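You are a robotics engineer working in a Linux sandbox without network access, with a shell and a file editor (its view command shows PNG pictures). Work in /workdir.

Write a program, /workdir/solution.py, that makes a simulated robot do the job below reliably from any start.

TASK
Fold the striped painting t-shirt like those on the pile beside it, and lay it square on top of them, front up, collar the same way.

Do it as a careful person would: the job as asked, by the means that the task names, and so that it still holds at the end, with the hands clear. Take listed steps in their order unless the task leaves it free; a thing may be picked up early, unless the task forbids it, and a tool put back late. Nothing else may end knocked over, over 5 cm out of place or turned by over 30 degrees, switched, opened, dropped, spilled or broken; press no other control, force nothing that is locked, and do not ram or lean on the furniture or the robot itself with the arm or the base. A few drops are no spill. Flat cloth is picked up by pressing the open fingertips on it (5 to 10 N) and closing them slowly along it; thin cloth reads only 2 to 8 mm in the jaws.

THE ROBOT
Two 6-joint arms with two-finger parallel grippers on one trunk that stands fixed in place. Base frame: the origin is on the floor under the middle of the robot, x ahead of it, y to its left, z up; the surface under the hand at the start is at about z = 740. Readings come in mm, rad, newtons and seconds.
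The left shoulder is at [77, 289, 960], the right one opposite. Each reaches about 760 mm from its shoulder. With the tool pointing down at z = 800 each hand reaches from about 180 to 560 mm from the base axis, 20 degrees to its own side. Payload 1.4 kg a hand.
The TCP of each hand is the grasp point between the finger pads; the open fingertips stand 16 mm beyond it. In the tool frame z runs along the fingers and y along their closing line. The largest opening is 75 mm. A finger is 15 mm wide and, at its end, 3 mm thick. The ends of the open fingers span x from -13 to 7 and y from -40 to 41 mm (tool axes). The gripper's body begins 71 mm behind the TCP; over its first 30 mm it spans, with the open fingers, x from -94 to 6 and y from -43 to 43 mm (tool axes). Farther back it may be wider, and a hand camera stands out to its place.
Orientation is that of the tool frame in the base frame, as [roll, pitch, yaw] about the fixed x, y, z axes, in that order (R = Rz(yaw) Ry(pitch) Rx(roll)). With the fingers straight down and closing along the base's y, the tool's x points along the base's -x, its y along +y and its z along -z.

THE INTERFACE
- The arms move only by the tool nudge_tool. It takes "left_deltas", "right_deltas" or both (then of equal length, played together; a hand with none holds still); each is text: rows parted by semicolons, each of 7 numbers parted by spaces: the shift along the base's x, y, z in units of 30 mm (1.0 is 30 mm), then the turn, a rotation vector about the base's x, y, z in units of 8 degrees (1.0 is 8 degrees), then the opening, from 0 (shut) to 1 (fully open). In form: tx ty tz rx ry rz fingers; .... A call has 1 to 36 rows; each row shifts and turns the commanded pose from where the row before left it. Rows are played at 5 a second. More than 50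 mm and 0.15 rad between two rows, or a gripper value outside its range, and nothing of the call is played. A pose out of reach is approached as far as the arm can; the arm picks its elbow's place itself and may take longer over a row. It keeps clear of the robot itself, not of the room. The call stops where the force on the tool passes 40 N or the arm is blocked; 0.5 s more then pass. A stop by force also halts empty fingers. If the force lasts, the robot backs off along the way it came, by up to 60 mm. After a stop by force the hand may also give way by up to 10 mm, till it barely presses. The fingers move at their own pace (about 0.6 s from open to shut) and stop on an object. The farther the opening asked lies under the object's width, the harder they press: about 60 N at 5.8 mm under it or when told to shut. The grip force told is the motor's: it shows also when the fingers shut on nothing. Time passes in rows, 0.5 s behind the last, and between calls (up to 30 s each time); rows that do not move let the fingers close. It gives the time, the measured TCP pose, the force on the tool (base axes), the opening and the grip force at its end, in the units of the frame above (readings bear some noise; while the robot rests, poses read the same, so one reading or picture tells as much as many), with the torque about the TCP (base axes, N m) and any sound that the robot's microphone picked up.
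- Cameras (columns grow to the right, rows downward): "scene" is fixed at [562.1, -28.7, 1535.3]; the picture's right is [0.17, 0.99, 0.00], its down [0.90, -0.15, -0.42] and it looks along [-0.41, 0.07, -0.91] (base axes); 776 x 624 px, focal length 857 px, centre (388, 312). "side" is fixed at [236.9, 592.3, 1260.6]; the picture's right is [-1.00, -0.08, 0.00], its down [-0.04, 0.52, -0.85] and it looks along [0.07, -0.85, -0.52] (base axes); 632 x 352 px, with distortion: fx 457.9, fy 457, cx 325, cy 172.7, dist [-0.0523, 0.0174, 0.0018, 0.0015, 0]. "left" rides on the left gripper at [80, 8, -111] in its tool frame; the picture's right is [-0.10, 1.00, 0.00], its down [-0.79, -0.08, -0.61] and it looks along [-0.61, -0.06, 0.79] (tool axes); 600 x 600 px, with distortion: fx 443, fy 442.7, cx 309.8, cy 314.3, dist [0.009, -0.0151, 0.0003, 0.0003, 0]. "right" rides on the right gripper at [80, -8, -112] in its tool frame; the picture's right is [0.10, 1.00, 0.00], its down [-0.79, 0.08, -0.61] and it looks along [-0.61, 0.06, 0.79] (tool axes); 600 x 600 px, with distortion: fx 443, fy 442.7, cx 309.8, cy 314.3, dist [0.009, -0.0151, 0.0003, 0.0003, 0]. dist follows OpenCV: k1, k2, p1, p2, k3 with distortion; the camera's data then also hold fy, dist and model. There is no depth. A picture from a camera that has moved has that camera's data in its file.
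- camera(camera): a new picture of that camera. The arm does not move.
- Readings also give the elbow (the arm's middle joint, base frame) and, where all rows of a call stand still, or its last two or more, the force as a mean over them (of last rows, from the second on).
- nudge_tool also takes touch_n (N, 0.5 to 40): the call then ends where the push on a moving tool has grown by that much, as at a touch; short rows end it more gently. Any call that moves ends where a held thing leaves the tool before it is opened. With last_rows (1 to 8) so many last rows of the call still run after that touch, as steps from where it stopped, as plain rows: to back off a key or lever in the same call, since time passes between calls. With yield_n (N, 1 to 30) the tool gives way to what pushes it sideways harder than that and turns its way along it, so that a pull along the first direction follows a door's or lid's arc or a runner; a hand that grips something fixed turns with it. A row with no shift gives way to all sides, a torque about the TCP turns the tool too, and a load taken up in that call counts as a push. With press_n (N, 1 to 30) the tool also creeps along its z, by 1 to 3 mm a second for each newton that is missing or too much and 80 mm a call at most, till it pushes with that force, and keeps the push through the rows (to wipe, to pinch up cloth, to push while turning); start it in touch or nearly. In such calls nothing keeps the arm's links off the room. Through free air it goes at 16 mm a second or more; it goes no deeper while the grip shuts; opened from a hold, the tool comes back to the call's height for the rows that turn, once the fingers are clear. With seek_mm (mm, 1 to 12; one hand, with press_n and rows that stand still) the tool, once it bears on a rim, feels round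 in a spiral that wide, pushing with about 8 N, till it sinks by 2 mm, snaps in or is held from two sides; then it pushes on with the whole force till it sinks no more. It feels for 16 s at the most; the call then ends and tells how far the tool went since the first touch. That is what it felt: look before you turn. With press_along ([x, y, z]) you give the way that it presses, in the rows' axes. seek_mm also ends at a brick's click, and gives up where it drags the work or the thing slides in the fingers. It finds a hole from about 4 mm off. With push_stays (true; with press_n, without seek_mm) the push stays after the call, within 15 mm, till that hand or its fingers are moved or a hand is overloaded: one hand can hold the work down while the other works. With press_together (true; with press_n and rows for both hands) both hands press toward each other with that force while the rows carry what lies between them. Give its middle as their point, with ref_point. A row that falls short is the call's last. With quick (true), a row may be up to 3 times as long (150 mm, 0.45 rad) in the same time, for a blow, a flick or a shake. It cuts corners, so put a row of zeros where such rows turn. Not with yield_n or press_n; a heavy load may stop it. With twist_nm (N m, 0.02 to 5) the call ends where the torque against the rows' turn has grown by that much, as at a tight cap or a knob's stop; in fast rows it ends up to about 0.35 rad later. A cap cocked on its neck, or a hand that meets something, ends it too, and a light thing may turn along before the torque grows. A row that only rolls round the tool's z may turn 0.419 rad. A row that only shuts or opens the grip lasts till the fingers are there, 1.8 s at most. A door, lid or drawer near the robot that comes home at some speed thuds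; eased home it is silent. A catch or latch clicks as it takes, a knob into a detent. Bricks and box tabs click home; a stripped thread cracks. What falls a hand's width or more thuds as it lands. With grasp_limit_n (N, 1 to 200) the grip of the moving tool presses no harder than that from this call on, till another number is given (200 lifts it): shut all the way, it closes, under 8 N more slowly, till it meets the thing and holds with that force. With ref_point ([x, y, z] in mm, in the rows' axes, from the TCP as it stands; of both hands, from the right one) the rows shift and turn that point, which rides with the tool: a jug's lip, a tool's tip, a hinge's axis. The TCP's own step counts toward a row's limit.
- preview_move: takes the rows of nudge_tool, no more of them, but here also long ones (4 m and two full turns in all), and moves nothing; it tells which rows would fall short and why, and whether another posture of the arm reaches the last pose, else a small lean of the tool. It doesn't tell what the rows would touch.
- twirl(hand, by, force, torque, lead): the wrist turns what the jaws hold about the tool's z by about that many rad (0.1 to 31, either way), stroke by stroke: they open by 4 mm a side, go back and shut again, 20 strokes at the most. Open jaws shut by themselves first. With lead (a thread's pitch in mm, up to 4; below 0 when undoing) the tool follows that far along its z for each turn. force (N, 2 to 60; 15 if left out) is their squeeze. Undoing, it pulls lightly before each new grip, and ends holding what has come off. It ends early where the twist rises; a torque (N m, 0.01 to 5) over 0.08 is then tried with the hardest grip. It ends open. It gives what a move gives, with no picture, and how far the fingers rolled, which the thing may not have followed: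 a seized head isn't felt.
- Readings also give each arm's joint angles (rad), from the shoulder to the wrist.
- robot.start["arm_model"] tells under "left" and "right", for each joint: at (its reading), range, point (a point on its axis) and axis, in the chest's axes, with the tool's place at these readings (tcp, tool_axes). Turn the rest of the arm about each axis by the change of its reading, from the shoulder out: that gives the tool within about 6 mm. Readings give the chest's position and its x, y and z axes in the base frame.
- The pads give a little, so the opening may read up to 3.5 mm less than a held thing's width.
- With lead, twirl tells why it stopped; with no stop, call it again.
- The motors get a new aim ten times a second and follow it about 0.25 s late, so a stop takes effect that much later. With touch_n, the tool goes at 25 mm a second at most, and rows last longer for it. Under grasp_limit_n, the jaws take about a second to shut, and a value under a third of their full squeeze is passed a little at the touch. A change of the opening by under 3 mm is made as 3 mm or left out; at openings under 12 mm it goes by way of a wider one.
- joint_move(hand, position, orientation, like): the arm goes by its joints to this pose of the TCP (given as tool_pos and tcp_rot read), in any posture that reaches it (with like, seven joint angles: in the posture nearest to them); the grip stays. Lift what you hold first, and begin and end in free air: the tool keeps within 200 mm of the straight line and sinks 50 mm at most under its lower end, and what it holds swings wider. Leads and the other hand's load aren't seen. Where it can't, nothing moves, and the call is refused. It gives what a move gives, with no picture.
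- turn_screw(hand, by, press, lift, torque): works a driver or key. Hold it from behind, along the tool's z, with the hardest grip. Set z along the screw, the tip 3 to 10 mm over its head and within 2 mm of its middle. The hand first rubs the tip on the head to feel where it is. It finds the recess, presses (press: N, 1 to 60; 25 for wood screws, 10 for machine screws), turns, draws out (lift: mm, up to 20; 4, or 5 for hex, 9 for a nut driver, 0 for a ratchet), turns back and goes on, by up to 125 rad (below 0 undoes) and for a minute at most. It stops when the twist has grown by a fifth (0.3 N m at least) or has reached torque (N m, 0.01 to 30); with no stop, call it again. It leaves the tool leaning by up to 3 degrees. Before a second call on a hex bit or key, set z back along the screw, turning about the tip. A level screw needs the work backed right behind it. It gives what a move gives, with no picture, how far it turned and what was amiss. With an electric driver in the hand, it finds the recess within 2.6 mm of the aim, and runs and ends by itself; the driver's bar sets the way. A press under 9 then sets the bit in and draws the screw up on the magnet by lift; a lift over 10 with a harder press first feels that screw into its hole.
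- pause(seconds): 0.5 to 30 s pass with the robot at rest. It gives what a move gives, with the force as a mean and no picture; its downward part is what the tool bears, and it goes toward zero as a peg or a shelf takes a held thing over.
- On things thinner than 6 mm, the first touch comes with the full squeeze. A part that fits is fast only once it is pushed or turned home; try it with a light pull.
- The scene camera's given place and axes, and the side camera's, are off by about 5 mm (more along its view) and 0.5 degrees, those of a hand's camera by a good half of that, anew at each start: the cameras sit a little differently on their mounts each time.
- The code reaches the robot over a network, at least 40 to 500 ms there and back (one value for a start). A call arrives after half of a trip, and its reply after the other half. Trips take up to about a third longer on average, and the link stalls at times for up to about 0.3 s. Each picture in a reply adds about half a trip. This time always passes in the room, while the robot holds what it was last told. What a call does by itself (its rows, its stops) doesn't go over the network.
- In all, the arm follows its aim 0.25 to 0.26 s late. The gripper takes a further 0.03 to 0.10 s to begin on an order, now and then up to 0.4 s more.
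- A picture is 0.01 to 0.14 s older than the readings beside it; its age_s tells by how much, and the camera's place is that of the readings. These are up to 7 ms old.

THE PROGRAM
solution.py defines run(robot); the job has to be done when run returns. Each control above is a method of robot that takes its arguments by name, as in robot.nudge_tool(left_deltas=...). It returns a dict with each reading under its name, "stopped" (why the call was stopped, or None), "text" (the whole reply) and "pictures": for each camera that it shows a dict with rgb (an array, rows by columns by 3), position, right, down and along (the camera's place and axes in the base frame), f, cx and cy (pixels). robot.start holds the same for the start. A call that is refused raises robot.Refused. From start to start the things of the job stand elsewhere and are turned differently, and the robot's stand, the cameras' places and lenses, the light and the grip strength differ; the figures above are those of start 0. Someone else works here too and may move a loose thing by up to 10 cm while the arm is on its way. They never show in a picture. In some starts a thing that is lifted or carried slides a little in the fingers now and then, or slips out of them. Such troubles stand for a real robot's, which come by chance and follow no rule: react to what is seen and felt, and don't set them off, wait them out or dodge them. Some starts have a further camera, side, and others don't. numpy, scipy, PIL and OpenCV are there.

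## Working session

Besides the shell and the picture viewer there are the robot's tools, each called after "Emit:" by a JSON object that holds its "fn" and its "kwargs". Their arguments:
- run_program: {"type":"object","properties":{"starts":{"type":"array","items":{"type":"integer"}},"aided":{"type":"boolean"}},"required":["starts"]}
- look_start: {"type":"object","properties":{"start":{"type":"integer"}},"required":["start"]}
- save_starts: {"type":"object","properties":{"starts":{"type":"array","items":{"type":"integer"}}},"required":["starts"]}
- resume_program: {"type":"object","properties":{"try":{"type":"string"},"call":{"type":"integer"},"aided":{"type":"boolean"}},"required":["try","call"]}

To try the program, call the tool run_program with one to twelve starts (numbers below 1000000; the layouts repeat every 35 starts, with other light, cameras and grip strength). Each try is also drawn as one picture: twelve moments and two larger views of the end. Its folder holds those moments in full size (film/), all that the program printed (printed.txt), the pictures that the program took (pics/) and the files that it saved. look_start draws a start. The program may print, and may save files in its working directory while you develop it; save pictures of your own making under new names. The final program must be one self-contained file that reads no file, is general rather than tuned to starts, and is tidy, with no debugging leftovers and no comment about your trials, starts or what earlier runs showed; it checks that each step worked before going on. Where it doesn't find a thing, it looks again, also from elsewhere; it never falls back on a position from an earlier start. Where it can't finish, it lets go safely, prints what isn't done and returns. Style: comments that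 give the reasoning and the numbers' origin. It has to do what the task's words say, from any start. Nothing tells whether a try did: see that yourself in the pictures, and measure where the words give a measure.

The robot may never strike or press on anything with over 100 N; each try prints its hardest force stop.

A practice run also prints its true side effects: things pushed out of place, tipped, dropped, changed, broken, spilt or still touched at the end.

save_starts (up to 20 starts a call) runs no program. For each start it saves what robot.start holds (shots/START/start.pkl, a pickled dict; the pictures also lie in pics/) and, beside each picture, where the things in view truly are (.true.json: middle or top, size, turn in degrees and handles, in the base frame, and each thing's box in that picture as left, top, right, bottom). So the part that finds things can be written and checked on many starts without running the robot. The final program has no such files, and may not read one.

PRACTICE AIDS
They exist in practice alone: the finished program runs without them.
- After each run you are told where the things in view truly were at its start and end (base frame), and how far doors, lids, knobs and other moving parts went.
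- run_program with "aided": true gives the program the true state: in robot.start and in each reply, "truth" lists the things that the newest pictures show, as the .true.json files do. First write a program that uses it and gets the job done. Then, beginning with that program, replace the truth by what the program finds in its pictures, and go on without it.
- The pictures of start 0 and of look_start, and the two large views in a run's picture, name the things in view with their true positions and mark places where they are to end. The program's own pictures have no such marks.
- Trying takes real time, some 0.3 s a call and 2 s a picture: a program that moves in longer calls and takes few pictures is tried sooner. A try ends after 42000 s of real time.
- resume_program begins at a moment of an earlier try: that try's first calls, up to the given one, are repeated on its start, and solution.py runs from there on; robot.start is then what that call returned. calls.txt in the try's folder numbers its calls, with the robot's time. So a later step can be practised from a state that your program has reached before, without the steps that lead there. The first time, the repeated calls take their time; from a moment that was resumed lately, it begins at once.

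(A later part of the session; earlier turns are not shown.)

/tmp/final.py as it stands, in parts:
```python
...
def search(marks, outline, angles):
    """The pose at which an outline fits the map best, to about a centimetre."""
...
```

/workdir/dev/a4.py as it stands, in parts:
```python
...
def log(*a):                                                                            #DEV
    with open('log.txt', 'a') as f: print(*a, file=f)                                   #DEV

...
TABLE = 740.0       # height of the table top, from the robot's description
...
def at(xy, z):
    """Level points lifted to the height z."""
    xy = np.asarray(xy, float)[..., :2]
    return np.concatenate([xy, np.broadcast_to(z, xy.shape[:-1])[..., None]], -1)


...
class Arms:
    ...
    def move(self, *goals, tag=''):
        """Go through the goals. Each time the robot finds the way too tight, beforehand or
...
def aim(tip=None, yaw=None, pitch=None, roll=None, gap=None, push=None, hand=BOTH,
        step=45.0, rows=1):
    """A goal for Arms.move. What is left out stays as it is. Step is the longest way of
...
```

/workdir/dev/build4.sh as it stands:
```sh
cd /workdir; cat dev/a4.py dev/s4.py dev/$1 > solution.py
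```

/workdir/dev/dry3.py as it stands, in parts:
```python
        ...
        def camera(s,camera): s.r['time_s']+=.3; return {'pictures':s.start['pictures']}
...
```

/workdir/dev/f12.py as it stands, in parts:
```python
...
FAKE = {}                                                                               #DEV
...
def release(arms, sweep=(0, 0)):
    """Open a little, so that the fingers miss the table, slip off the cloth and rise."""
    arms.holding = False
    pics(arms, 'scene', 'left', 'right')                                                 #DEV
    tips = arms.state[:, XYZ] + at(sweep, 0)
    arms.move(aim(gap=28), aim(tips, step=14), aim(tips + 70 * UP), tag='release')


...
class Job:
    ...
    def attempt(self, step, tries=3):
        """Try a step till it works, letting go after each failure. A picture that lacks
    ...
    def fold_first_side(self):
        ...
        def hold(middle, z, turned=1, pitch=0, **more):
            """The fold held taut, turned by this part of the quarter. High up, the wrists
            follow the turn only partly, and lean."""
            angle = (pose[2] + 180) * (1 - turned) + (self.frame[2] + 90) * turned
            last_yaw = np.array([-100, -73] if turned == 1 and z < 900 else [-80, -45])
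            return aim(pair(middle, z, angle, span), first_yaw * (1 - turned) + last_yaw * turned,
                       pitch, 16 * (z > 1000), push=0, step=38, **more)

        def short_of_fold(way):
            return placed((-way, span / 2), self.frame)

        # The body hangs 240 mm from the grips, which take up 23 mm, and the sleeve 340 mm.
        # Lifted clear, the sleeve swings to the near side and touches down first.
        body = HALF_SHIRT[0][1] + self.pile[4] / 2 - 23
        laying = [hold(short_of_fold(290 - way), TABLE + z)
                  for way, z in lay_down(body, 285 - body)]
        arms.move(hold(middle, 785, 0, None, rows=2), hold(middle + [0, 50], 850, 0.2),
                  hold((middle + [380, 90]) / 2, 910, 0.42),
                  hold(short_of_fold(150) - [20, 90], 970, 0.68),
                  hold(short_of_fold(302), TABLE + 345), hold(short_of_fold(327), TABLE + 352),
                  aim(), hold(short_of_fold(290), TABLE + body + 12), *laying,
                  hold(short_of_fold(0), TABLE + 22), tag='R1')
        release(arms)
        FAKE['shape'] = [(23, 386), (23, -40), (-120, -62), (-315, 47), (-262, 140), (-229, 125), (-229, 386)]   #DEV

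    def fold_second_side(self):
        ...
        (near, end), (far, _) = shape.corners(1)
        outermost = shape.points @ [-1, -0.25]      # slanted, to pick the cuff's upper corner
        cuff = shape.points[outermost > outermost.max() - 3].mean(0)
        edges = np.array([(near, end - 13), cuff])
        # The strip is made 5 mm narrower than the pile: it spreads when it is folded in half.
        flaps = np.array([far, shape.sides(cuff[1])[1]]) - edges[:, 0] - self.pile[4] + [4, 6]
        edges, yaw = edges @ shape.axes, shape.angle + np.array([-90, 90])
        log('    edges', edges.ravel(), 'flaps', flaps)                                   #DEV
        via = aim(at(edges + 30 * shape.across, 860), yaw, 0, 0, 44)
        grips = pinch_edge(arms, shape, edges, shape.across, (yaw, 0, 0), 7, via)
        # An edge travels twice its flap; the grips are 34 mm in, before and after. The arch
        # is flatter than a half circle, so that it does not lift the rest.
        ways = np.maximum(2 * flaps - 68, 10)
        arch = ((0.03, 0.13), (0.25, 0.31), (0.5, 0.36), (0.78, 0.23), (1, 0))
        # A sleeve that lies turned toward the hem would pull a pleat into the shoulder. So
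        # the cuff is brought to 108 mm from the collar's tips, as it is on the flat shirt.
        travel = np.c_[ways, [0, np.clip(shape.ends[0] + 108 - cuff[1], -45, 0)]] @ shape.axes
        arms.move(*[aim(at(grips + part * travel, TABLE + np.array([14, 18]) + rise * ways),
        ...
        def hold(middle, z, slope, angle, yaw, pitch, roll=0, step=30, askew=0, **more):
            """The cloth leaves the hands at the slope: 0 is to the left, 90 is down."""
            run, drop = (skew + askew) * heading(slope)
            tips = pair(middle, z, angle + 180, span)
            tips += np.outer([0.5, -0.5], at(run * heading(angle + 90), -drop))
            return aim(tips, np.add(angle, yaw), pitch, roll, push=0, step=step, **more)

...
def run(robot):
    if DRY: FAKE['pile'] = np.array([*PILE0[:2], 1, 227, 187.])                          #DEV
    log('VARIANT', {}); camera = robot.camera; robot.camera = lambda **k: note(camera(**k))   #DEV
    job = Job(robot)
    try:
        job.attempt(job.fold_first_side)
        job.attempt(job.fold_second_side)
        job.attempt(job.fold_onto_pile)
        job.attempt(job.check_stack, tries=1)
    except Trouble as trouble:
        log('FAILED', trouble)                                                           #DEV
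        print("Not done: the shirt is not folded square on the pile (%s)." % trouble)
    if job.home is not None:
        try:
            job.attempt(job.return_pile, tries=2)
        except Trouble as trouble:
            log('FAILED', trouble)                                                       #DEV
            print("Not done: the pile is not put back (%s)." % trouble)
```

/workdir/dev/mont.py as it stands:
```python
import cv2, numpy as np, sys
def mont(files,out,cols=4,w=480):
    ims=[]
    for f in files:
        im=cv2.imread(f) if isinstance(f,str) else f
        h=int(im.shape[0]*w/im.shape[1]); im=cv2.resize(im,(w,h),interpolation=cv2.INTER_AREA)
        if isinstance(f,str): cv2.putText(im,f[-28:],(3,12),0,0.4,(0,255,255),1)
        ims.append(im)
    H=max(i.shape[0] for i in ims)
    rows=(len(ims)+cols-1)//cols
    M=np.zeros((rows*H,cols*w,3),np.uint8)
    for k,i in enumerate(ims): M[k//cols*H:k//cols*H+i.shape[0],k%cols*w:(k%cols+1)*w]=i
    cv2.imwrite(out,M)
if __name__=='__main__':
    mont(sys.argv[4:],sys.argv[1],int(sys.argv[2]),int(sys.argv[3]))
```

View /tmp/a.png

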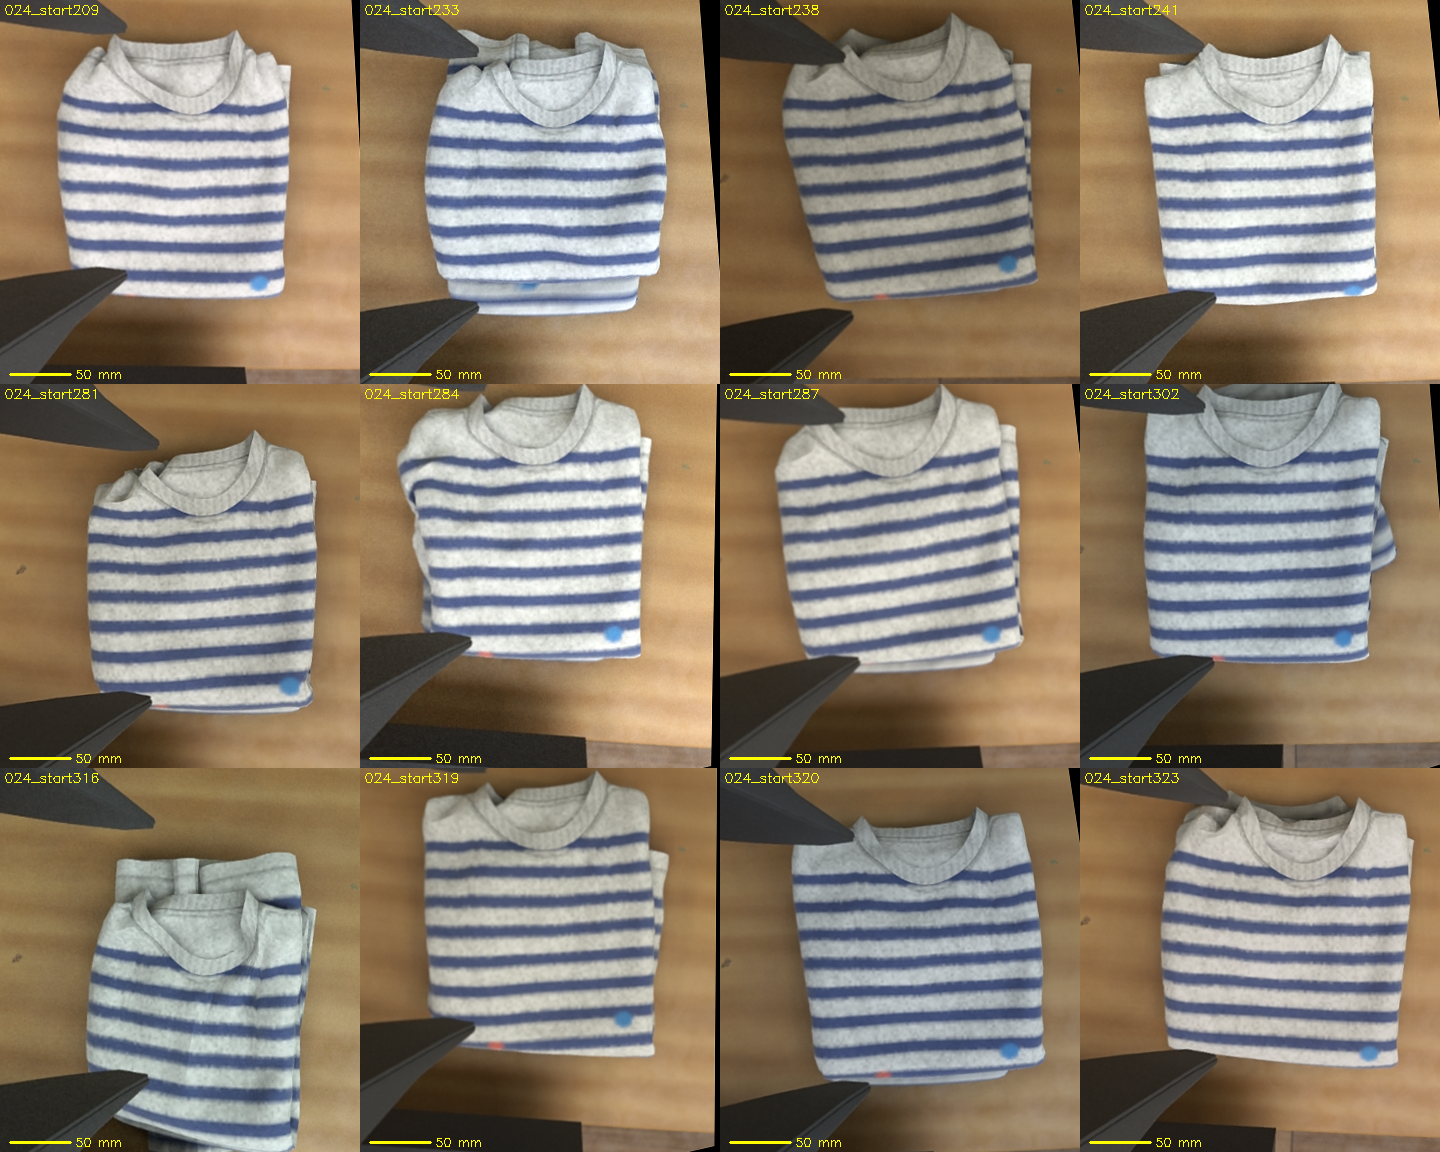

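```bash
cd /workdir; python3 dev/h4.py 'runs/024_*' | cut -c1-240; grep -E "^(\.\.|!!) (skim|lag|to clamp)|SKIM|off|OFF|TRUTH pile" runs/024_start302/log.txt | awk '/to clamp/{c++} c==1' | cut -c1-170 | head -36
```

```text
024 209 flaps [72.9, 156.8, -16.6, -25.1] cuff from collar 133 grip [2.9, 3.3] lagR [2.8, -2.3] endoffR [-1.8, 4.6, 3.9] w before [247.4, 326.9, 254.7, 256.1, 255.2] after [166.7, 158.5, 158.3, 166.8, 168.5] ang -14 -13
024 233 flaps [66.3, 159.9, -14.4, -0.2] cuff from collar 108 grip [4.4, 3.0] lagR [2.5, -4.5] endoffR [-3.2, 1.3, 1.5] w before [258.1, 317.4, 236.7, 245.6, 243.5] after [158.4, 167.2, 169.9, 178.1, 175.3] ang -12 -12
024 238 flaps [70.9, 157.3, -15.7, -35.4] cuff from collar 143 grip [3.1, 3.4] lagR [3.7, -5.3] endoffR [-5.5, 4.7, 3.8] w before [243.4, 327.6, 250.3, 253.4, 252.3] after [170.5, 156.5, 152.6, 163.6, 169.0] ang -13 -12
024 241 flaps [66.2, 157.4, -15.6, -7.7] cuff from collar 116 grip [4.7, 2.6] lagR [3.8, -7.4] endoffR [-3.3, 3.9, 4.8] w before [260.5, 323.2, 237.1, 249.0, 243.2] after [177.9, 169.4, 170.7, 177.4, 173.5] ang -13 -12
024 281 flaps [56.3, 159.2, -15.2, -38.7] cuff from collar 147 grip [2.8, 3.4] lagR [4.6, -4.7] endoffR [-3.1, 8.3, 5.7] w before [242.5, 327.3, 242.1, 240.4, 231.5] after [165.0, 158.7, 159.8, 162.0, 163.7] ang -12 -12
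024 284 flaps [68.4, 157.6, -15.5, -36.7] cuff from collar 145 grip [2.9, 5.7] lagR [3.2, -4.5] endoffR [-2.1, 6.4, 5.0] w before [239.3, 327.3, 249.0, 251.0, 247.3] after [166.0, 159.4, 152.8, 160.4, 165.6] ang -12 -11
024 287 flaps [67.1, 155.4, -13.9, -27.1] cuff from collar 135 grip [4.8, 3.6] lagR [4.0, -6.8] endoffR [-6.2, 4.1, -2.8] w before [250.3, 329.3, 240.6, 251.6, 248.8] after [172.2, 165.1, 164.0, 171.4, 173.7] ang -13 -12
024 302 flaps [55.3, 159.9, -13.9, -19.7] cuff from collar 128 grip [2.8, 2.6] lagR [6.1, -2.0] endoffR [-3.2, 3.6, 0.4] w before [245.1, 328.0, 231.5, 240.1, 232.5] after [178.5, 169.4, 165.1, 175.7, 174.5] ang -12 -11
024 316 flaps [67.3, 158.8, -16.1, -36.3] cuff from collar 144 grip [3.0, 6.0] lagR [5.0, -2.9] endoffR [-1.6, 9.5, 6.9] w before [238.5, 327.0, 246.4, 251.8, 242.0] after [155.5, 154.9, 148.4, 155.2, 152.5] ang -14 -13
024 319 flaps [65.0, 159.6, -8.7, -7.6] cuff from collar 116 grip [2.9, 2.4] lagR [3.7, -3.6] endoffR [-4.1, 0.7, 3.7] w before [260.9, 330.0, 237.6, 249.9, 243.0] after [174.9, 172.0, 171.9, 172.2, 165.6] ang -14 -12
024 320 flaps [71.2, 157.4, -11.2, 0.0] cuff from collar 103 grip [3.4, 2.4] lagR [4.3, -3.6] endoffR [-6.1, 1.3, -0.0] w before [265.9, 320.6, 250.8, 255.1, 238.8] after [179.6, 178.6, 180.9, 182.9, 159.1] ang -14 -14
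024 323 flaps [66.2, 158.7, -12.8, -2.5] cuff from collar 111 grip [5.9, 2.8] lagR [2.1, -4.1] endoffR [-4.0, 0.5, 1.7] w before [257.6, 321.8, 238.3, 249.8, 245.9] after [172.7, 174.1, 173.1, 181.8, 182.9] ang -14 -13
.. to clamp slack/stand/table/gap [  8.  59.  55. 188.] spare 0 of 29 end [ 322.  -89.  756. -169.    1.   40.  334. -336.  756.  -87.  -12.   -0.]
     off [ 2.9  0.   0.4  4.3 -0.8  0.1] F [-2.7, 2.8, 3.8] [-0.2, 0.2, 1.1] w [ 0.  74.8]
.. skim slack/stand/table/gap [ 14.  60.  55. 153.] spare 0 of 2 end [ 323. -108.  756. -169.    1.   40.  333. -317.  756.  -87.  -12.    0.]
     off [ 1.4  0.2  0.8  1.3 -0.2 -1.3] F [-1.7, 3.2, -2.6] [4.6, -2.4, -3.0] w [ 0.  74.8]
    SKIM want [756. 756.] lift [0. 0.] tips [ 324.5 -107.3  756.8  334.4 -317.5  754.7]
.. skim slack/stand/table/gap [ 16.  61.  48. 122.] spare 0 of 3 end [ 324. -127.  748. -169.    1.   40.  332. -298.  753.  -87.  -12.    0.]
     off [ 2.7  1.8 -0.2  0.5 -0.3 -2.2] F [-1.4, 2.2, 1.0] [1.6, -1.5, -1.7] w [ 0.  74.8]
    SKIM want [749. 752.] lift [-0.8  1.3] tips [ 326.8 -124.7  748.   332.8 -298.6  751.1]
.. skim slack/stand/table/gap [ 17.  62.  48. 122.] spare 0 of 3 end [ 324. -127.  749. -169.    1.   40.  332. -298.  754.  -87.  -12.    0.]
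     off [-1.5 -5.6  2.6 -0.7  4.  -1.6] F [1.6, -0.2, 0.3] [0.9, -4.1, -1.0] w [ 0.  74.9]
    SKIM want [749. 752.] lift [0.2 2.2] tips [ 322.5 -132.2  751.8  331.6 -294.4  752.6]
.. skim slack/stand/table/gap [ 22.  49.  46. 115.] spare 0 of 10 end [ 319. -140.  746. -140.    8.   40.  410. -286.  754.  -58.  -12.    0.]
     off [ 0.4 -2.2  3.  -1.2  3.  -0.8] F [-4.3, 8.2, 0.7] [-5.8, -0.5, 3.2] w [ 0.  74.8]
    SKIM want [749. 752.] lift [-2.6  1.6] tips [ 319.9 -141.8  749.4  409.2 -282.6  752.8]
.. skim slack/stand/table/gap [51. 49. 45. 86.] spare 0 of 10 end [ 326. -171.  746. -111.   15.   40.  477. -254.  753.  -29.  -12.    0.]
     off [-0.7  0.1  1.   1.8  0.9  1.1] F [-3.6, 4.8, 1.9] [-3.6, -1.7, 2.4] w [ 0.  74.8]
    SKIM want [749. 752.] lift [-3.   0.8] tips [ 325.5 -170.7  747.   478.6 -253.1  753.8]
.. skim slack/stand/table/gap [ 8. 57. 44. 15.] spare 0 of 6 end [ 346. -160.  748.  -94.   20.   41.  515. -194.  751.  -12.  -10.    0.]
     off [ 1.3 -1.7 -1.2 -2.  -7.2 -5.7] F [-2.2, -1.6, -5.2] [-12.6, -2.9, 0.9] w [ 0.  74.9]
    SKIM want [749. 752.] lift [-1.  -1.1] tips [ 347.2 -161.6  746.9  512.6 -201.   745.2]
.. lag slack/stand/table/gap [ 8. 65. 45. 24.] spare 0 of 3 end [ 345. -158.  748.  -94.   20.   41.  517. -187.  751.  -12.   -9.    0.]
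     off [ 2.2 -0.6 -1.9 -1.9 -8.7 -5.6] F [-4.7, 4.7, 1.1] [4.4, -2.2, -0.1] w [ 0. 75.]
     off [-0.6 -0.9 -5.6 -1.2  2.4 -5.6] F [0.3, 2.3, -4.5] [-12.5, -1.5, -3.7] w [ 0.  74.8]
     off [ 0.7  5.4 -2.2 -0.8  1.9 -5.3] F [-5.1, 0.1, -3.0] [2.7, 0.4, 0.0] w [ 0.  74.8]
     off [-0.   5.  -2.  -0.5 -1.1 -6.2] F [1.0, 0.5, 0.2] [5.4, 3.8, 4.8] w [ 0.  74.8]
     off [-0.   4.9 -2.   0.6  3.4 -5.3] F [0.7, 0.7, 0.1] [2.4, 1.8, 1.7] w [ 0.  74.8]
    TRUTH pile  low [ 398. -226.  750.] [-30.] [0]
    TRUTH pile t up [ 395. -232.  771.] [-30.] [0]
    TRUTH pile hirt [495. 167. 747.] [506. 405. 754. 540. 371. 747. 403.  61. 746. 492.  57. 775.] [451. -24. 742.] [779.]
    OFF [-22.  -59.6] -18.17369450940889
```

View /tmp/b.png

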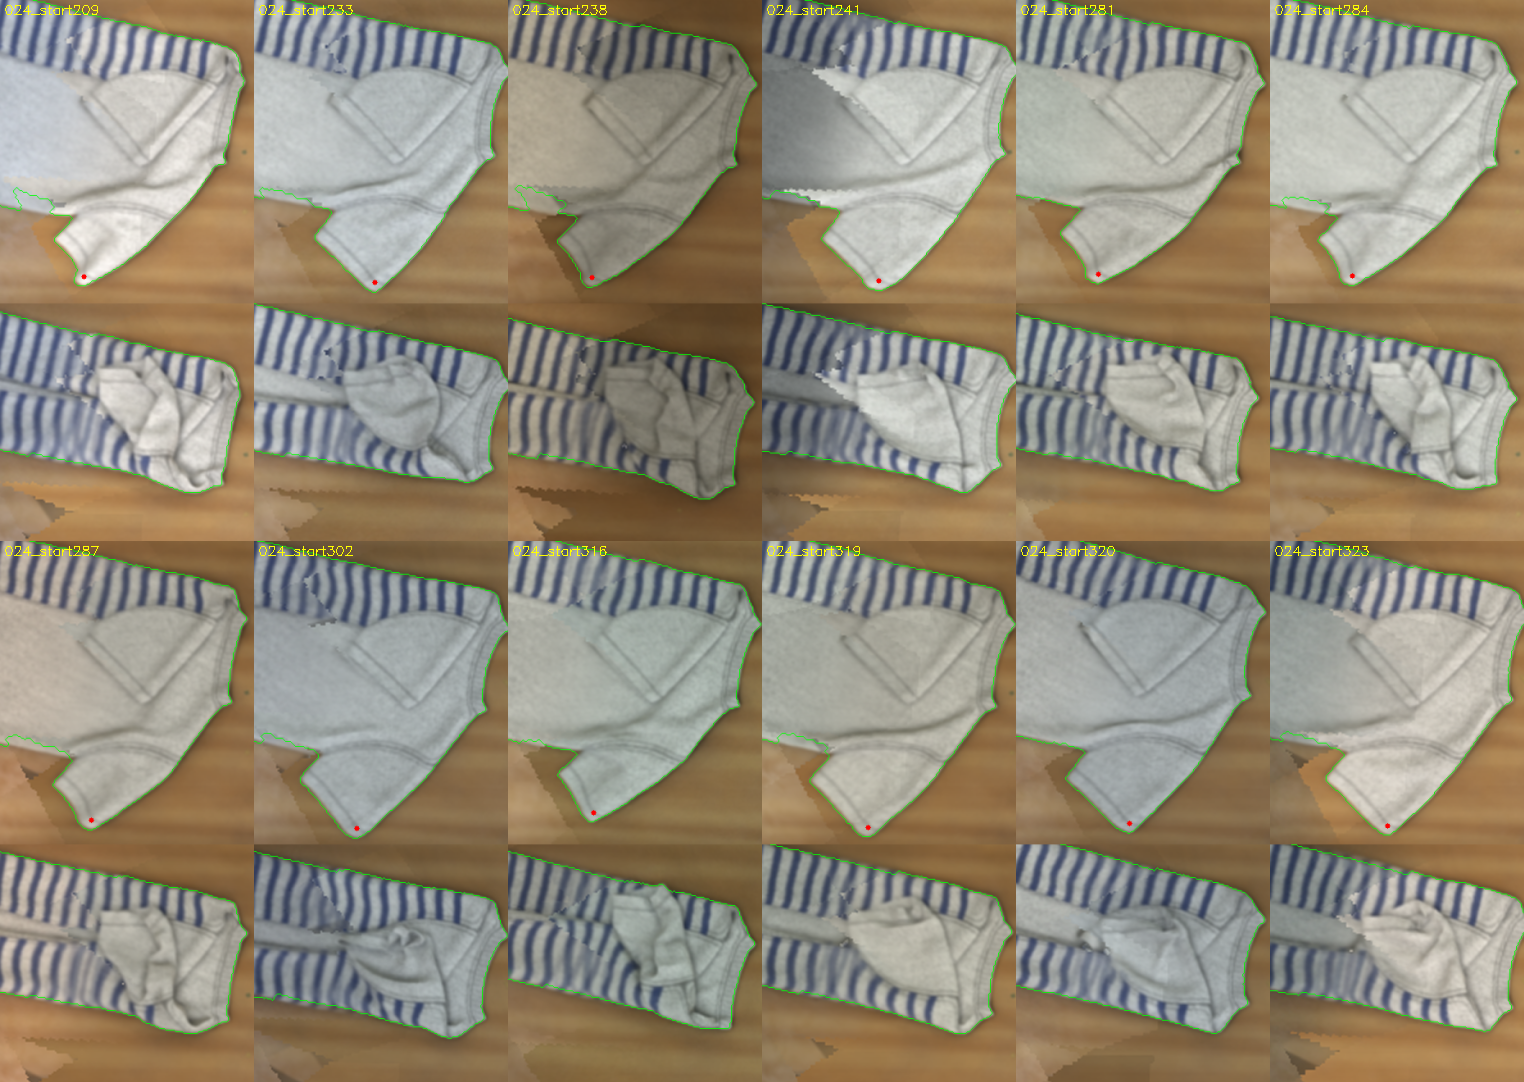

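```bash
cd /workdir; cat > dev/h6.py <<'E'
import glob,re,numpy as np,sys,os
num=lambda s:[float(x) for x in re.findall(r'-?\d+\.?\d*',s)]
out=[]
for d in sorted(glob.glob('runs/01[6-9]_*')+glob.glob('runs/02[0234]_*')):
    L=open(d+'/log.txt').read().split('\n')
    r=[l for l in L if l.startswith('[R1]')]
    if not r: continue
    t=float(re.search(r't=([\d.]+)',r[-1])[1]); rows=[int(re.search(r'rows (\d+)',x)[1]) for x in r]
    try:
        i=max(k for k,l in enumerate(L) if l.startswith('    edges')); e=num(L[i]); s0=num([l for l in L[:i] if 'SHAPE' in l][-1])
        a=np.radians(s0[0]); c=np.array(e[2:4])@[-np.sin(a),np.cos(a)]-s0[1]
    except Exception: c=0
    for f in glob.glob(d+'/film/*.png'):
        ft=float(re.search(r'_(\d+)s',f)[1])
        if -7<ft-t<-0.5: out.append((round(ft-t,1),f,rows,round(c)))
for o in sorted(out): print(*o)
E
python3 dev/h6.py; python3 -c "
import cv2;print(cv2.imread('/workdir/runs/024_start233/film/00_0s.png').shape)"
```

```text
-3.3 runs/020_start304/film/03_72s.png [36, 10] 107
-3.0 runs/017_start180/film/03_76s.png [36, 11] 127
-3.0 runs/024_start241/film/03_61s.png [36, 8] 116
-2.9 runs/020_start276/film/03_77s.png [36, 8] 111
-2.8 runs/020_start287/film/03_73s.png [36, 9] 139
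-2.8 runs/023_start241/film/03_62s.png [36, 9] 104
-2.8 runs/024_start320/film/03_69s.png [36, 11] 103
-2.7 runs/016_start150/film/02_59s.png [36, 8] 115
-2.7 runs/023_start316/film/02_38s.png [36, 9] 128
-2.7 runs/024_start319/film/03_62s.png [36, 8] 116
-2.6 runs/016_start163/film/01_47s.png [36, 7] 142
-2.6 runs/018_start213/film/02_57s.png [36, 8] 120
-2.6 runs/020_start305/film/02_50s.png [36, 8] 108
-2.6 runs/023_start284/film/03_61s.png [36, 8] 123
-2.5 runs/017_start195/film/03_68s.png [36, 10] 104
-2.5 runs/023_start237/film/03_60s.png [36, 7] 117
-2.5 runs/023_start287/film/03_72s.png [36, 9] 136
-2.5 runs/023_start319/film/03_62s.png [36, 8] 116
-2.5 runs/024_start284/film/03_65s.png [36, 8] 145
-2.3 runs/019_start256/film/03_71s.png [36, 8] 113
-2.2 runs/022_start237/film/03_60s.png [36, 7] 112
-2.0 runs/022_start233/film/02_42s.png [36, 7] 148
-2.0 runs/022_start316/film/02_39s.png [36, 9] 111
-2.0 runs/024_start302/film/02_46s.png [36, 6] 128
-1.9 runs/018_start224/film/02_63s.png [36, 6] 114
-1.9 runs/023_start229/film/02_43s.png [36, 7] 110
-1.6 runs/020_start282/film/02_41s.png [36, 6] 109
-1.5 runs/019_start243/film/03_68s.png [36, 6] 107
(400, 640, 3)
```

```bash
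cd /workdir; python3 dev/mont.py /tmp/b.png 3 640 runs/020_start304/film/03_72s.png runs/017_start180/film/03_76s.png runs/024_start320/film/03_69s.png runs/020_start287/film/03_73s.png runs/023_start287/film/03_72s.png runs/023_start241/film/03_62s.png runs/024_start284/film/03_65s.png runs/016_start163/film/01_47s.png runs/022_start233/film/02_42s.png; ls runs/020_start287/pics | sed -n '1,60p' | grep png | tr '\n' ' '
```

```text
000_left.png 000_right.png 000_scene.png 000_side.png 002_left.png 003_right.png 006_left.png 007_right.png 009_left.png 010_right.png 015_right.png 017_right.png 022_left.png 023_right.png 026_left.png 027_right.png 029_left.png 030_right.png 034_right.png 036_right.png 040_left.png 041_right.png 047_left.png 048_right.png 053_scene.png 054_left.png 055_right.png 059_left.png 060_right.png 062_left.png 
```

View /tmp/b.png

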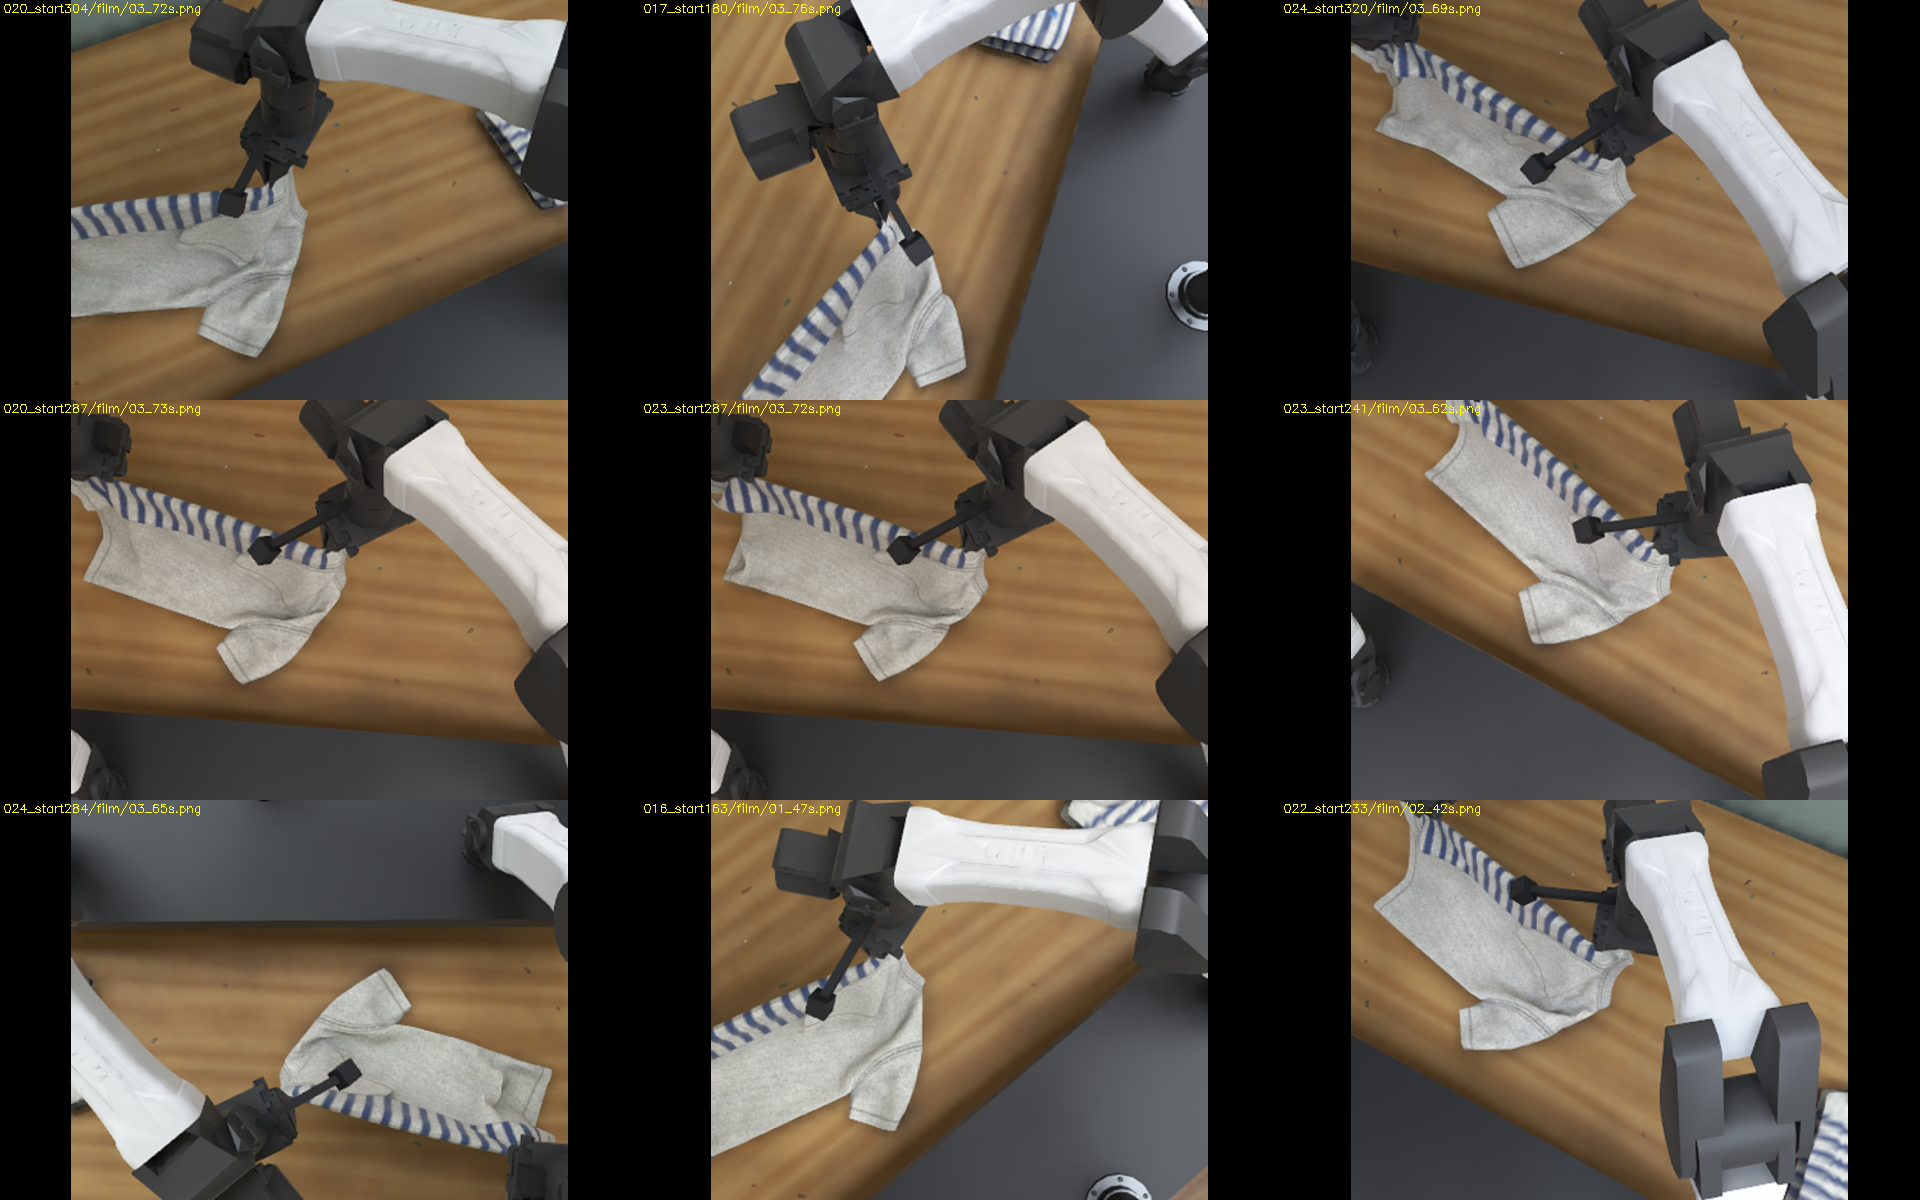

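```bash
cd /workdir; cat > dev/h7.py <<'E'
import glob,re,numpy as np,sys,os,pickle
np.set_printoptions(suppress=True,precision=2,linewidth=200)
num=lambda s:[float(x) for x in re.findall(r'-?\d+\.?\d*',s)]
X=[];Y=[];D=[]
for d in sorted(glob.glob('runs/01[6-9]_*')+glob.glob('runs/02[0234]_*')):
    L=open(d+'/log.txt').read().split('\n')
    try:
        i=max(k for k,l in enumerate(L) if l.startswith('    edges')); e=num(L[i]); s0=num([l for l in L[:i] if 'SHAPE' in l][-1])
        a=np.radians(s0[0]); c=np.array(e[2:4])@[-np.sin(a),np.cos(a)]-s0[1]
        j=[k for k,l in enumerate(L) if l.startswith('[R1]')]; 
        hov=num([l for l in L[:j[0]] if 'HOVER' in l][-1])[:3]
        pin=np.array(num([l for l in L[:j[0]] if re.match(r'(\.\.|!!) pinch',l)][-1].split('end')[1])).reshape(2,6)
        g=num([l for l in L[:j[0]] if 'GRIP' in l][-1])
        sh=num([l for l in L[:j[0]] if 'SHIRT' in l][-1])[5:17]
        off=num(L[j[-1]+1])[:6]
        rows=sum(int(re.search(r'rows (\d+)',L[k])[1]) for k in j)
        pv=sum('PREVIEW' in l for l in L[j[0]-4:j[0]]); sp=int(re.search(r'spare (\d+)',L[j[0]-1])[1])
        x=[*hov,pin[0,3]-hov[2],pin[0,4],pin[1,3]-hov[2],pin[1,4],*g[:6],*sh,*off,rows,sp,s0[-1],s0[-3],np.ptp(s0[1:3])]
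        assert len(x)==36
        X.append(x);Y.append(c);D.append(d)
    except Exception as ex: print(d,repr(ex))
X=np.array(X);Y=np.array(Y)
N='x y ang Lyaw Lpitch Ryaw Rpitch wL wR lagLx lagLy lagRx lagRy L1 L2 L3 L4 L5 L6 R1 R2 R3 R4 R5 R6 oLx oLy oLz oRx oRy oRz rows spare hemw armw len'.split()
print(len(Y),np.sort(Y).round())
r=[np.corrcoef(X[:,k],Y)[0,1] for k in range(len(N))]
for k in np.argsort(-np.abs(r))[:12]: print(N[k],'%.2f'%r[k],'low %.1f high %.1f'%(X[Y<120,k].mean(),X[Y>130,k].mean()),'sd %.1f'%X[:,k].std())
E
python3 dev/h7.py
```

```text
runs/016_start140 TypeError("'NoneType' object is not subscriptable")
runs/016_start146 TypeError("'NoneType' object is not subscriptable")
runs/016_start149 TypeError("'NoneType' object is not subscriptable")
runs/016_start150 TypeError("'NoneType' object is not subscriptable")
runs/016_start152 TypeError("'NoneType' object is not subscriptable")
runs/016_start154 TypeError("'NoneType' object is not subscriptable")
runs/016_start155 ValueError('max() iterable argument is empty')
runs/016_start159 TypeError("'NoneType' object is not subscriptable")
runs/016_start163 TypeError("'NoneType' object is not subscriptable")
runs/016_start166 TypeError("'NoneType' object is not subscriptable")
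runs/016_start168 TypeError("'NoneType' object is not subscriptable")
runs/016_start172 TypeError("'NoneType' object is not subscriptable")
84 [103. 103. 103. 104. 104. 104. 104. 107. 107. 107. 107. 107. 108. 108. 108. 109. 109. 109. 109. 109. 110. 110. 110. 110. 111. 111. 111. 111. 111. 111. 112. 112. 113. 113. 113. 114. 114. 115. 116.
 116. 116. 116. 116. 116. 117. 117. 119. 119. 120. 120. 121. 121. 121. 123. 123. 124. 125. 126. 126. 126. 127. 127. 128. 128. 128. 129. 133. 133. 134. 135. 135. 136. 137. 137. 138. 139. 142. 143.
 144. 145. 145. 145. 147. 148.]
lagRy 0.37 low -1.3 high -0.3 sd 1.2
R3 0.35 low 0.7 high 0.9 sd 0.3
R1 0.33 low 0.1 high 0.4 sd 0.4
R4 0.30 low 0.8 high 2.1 sd 1.8
Rpitch -0.30 low 24.1 high 22.2 sd 4.9
oLy 0.22 low -5.4 high -4.6 sd 1.7
Ryaw -0.20 low 11.1 high 10.5 sd 1.8
lagLx 0.20 low -1.2 high -0.5 sd 1.7
rows -0.20 low 44.8 high 43.6 sd 3.7
R5 -0.19 low -0.5 high -1.3 sd 1.3
lagRx 0.19 low -0.6 high -0.3 sd 1.3
wR -0.18 low 3.3 high 3.0 sd 0.4
numpy/lib/_function_base_impl.py:3065: RuntimeWarning: invalid value encountered in divide
  c /= stddev[:, None]
numpy/lib/_function_base_impl.py:3066: RuntimeWarning: invalid value encountered in divide
  c /= stddev[None, :]
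```

```bash
cd /workdir; python3 - <<'E'
exec(open('/workdir/dev/h7.py').read().split("N='x y")[0].replace('print(d,repr(ex))','pass'))
from collections import defaultdict
b=defaultdict(list)
for d,y in zip(D,Y): b[int(d.split('start')[1])].append(int(y))
print(sorted([(k,v) for k,v in b.items() if max(v)>125],key=lambda kv:-np.mean(kv[1])))
E
python3 - <<'E'
s=open('/workdir/dev/f12.py').read()
old=s[s.index("                  hold(short_of_fold(302), TABLE + 345)"):s.index("        release(arms)\n        FAKE['shape'] = [(23, 386), (23, -40), (-120")]
new='''                  hold(short_of_fold(302), TABLE + 355), hold(short_of_fold(327), TABLE + 372), tag='R0')
        for c in ('left', 'scene', 'side'):
            try: arms.robot.camera(camera=c)
            except arms.robot.Refused: pass
        arms.move(hold(short_of_fold(327), TABLE + 345), hold(short_of_fold(290), TABLE + body + 12), *laying,
                  hold(short_of_fold(0), TABLE + 22), tag='R1')
'''
s=s.replace(old,new)
s=s.replace("        via = aim(at(edges + 30 * shape.across, 860), yaw, 0, 0, 44)\n","        raise SystemExit\n")
s=s.replace("        job.attempt(job.fold_second_side)\n","        with contextlib.suppress(SystemExit): job.attempt(job.fold_second_side)\n        return\n")
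open('/workdir/dev/g1.py','w').write(s)
E
bash dev/build4.sh g1.py; python3 dev/dry3.py 2,22,5 '^(\.\.|!!) (R0|R1)|FAILED|TROUBLE' | cut -c1-170
```

```text
[(284, [144, 123, 144]), (287, [138, 136, 135]), (281, [126, 146]), (238, [136, 118, 144, 143]), (233, [136, 147, 137, 108]), (193, [129]), (302, [127, 135, 126, 127]), (180, [127]), (316, [110, 127, 144]), (319, [141, 115, 115]), (209, [113, 133]), (229, [134, 110]), (323, [126, 116, 110]), (241, [133, 103, 115])]
2 time 47 cpu 2.0
.. R0 slack/stand/table/gap [ 7. 42. 70. 31.] spare 0 of 23 end [ 302.  421. 1112.  -80.   -5.   23.  221.   74. 1112.  -46.   -5.   22.]
.. R1 slack/stand/table/gap [  7. 158.  89. 142.] spare 0 of 20 end [ 620.  348.  762. -104.   -5.    7.  540.    0.  762.  -76.   -4.    8.]
22 time 47 cpu 1.9
.. R0 slack/stand/table/gap [ 7. 37. 66. 31.] spare 0 of 23 end [ 302.  421. 1112.  -80.   -4.   23.  221.   74. 1112.  -45.   -4.   22.]
.. R1 slack/stand/table/gap [  7. 158.  89. 142.] spare 0 of 20 end [ 620.  348.  762. -104.   -5.    7.  540.    0.  762.  -76.   -4.    8.]
5 time 71 cpu 3.0
.. R0 slack/stand/table/gap [ 4. 27. 71. 14.] spare 0 of 25 end [ 302.  421. 1112.  -80.   -2.   24.  221.   74. 1112.  -45.   -3.   23.]
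.. R1 slack/stand/table/gap [  7. 158.  88. 141.] spare 0 of 19 end [ 620.  348.  762. -104.   -4.    7.  540.    0.  762.  -77.   -5.    8.]
numpy/_core/fromnumeric.py:3860: RuntimeWarning: Mean of empty slice.
  return _methods._mean(a, axis=axis, dtype=dtype,
numpy/_core/_methods.py:144: RuntimeWarning: invalid value encountered in divide
  ret = ret.dtype.type(ret / rcount)
```

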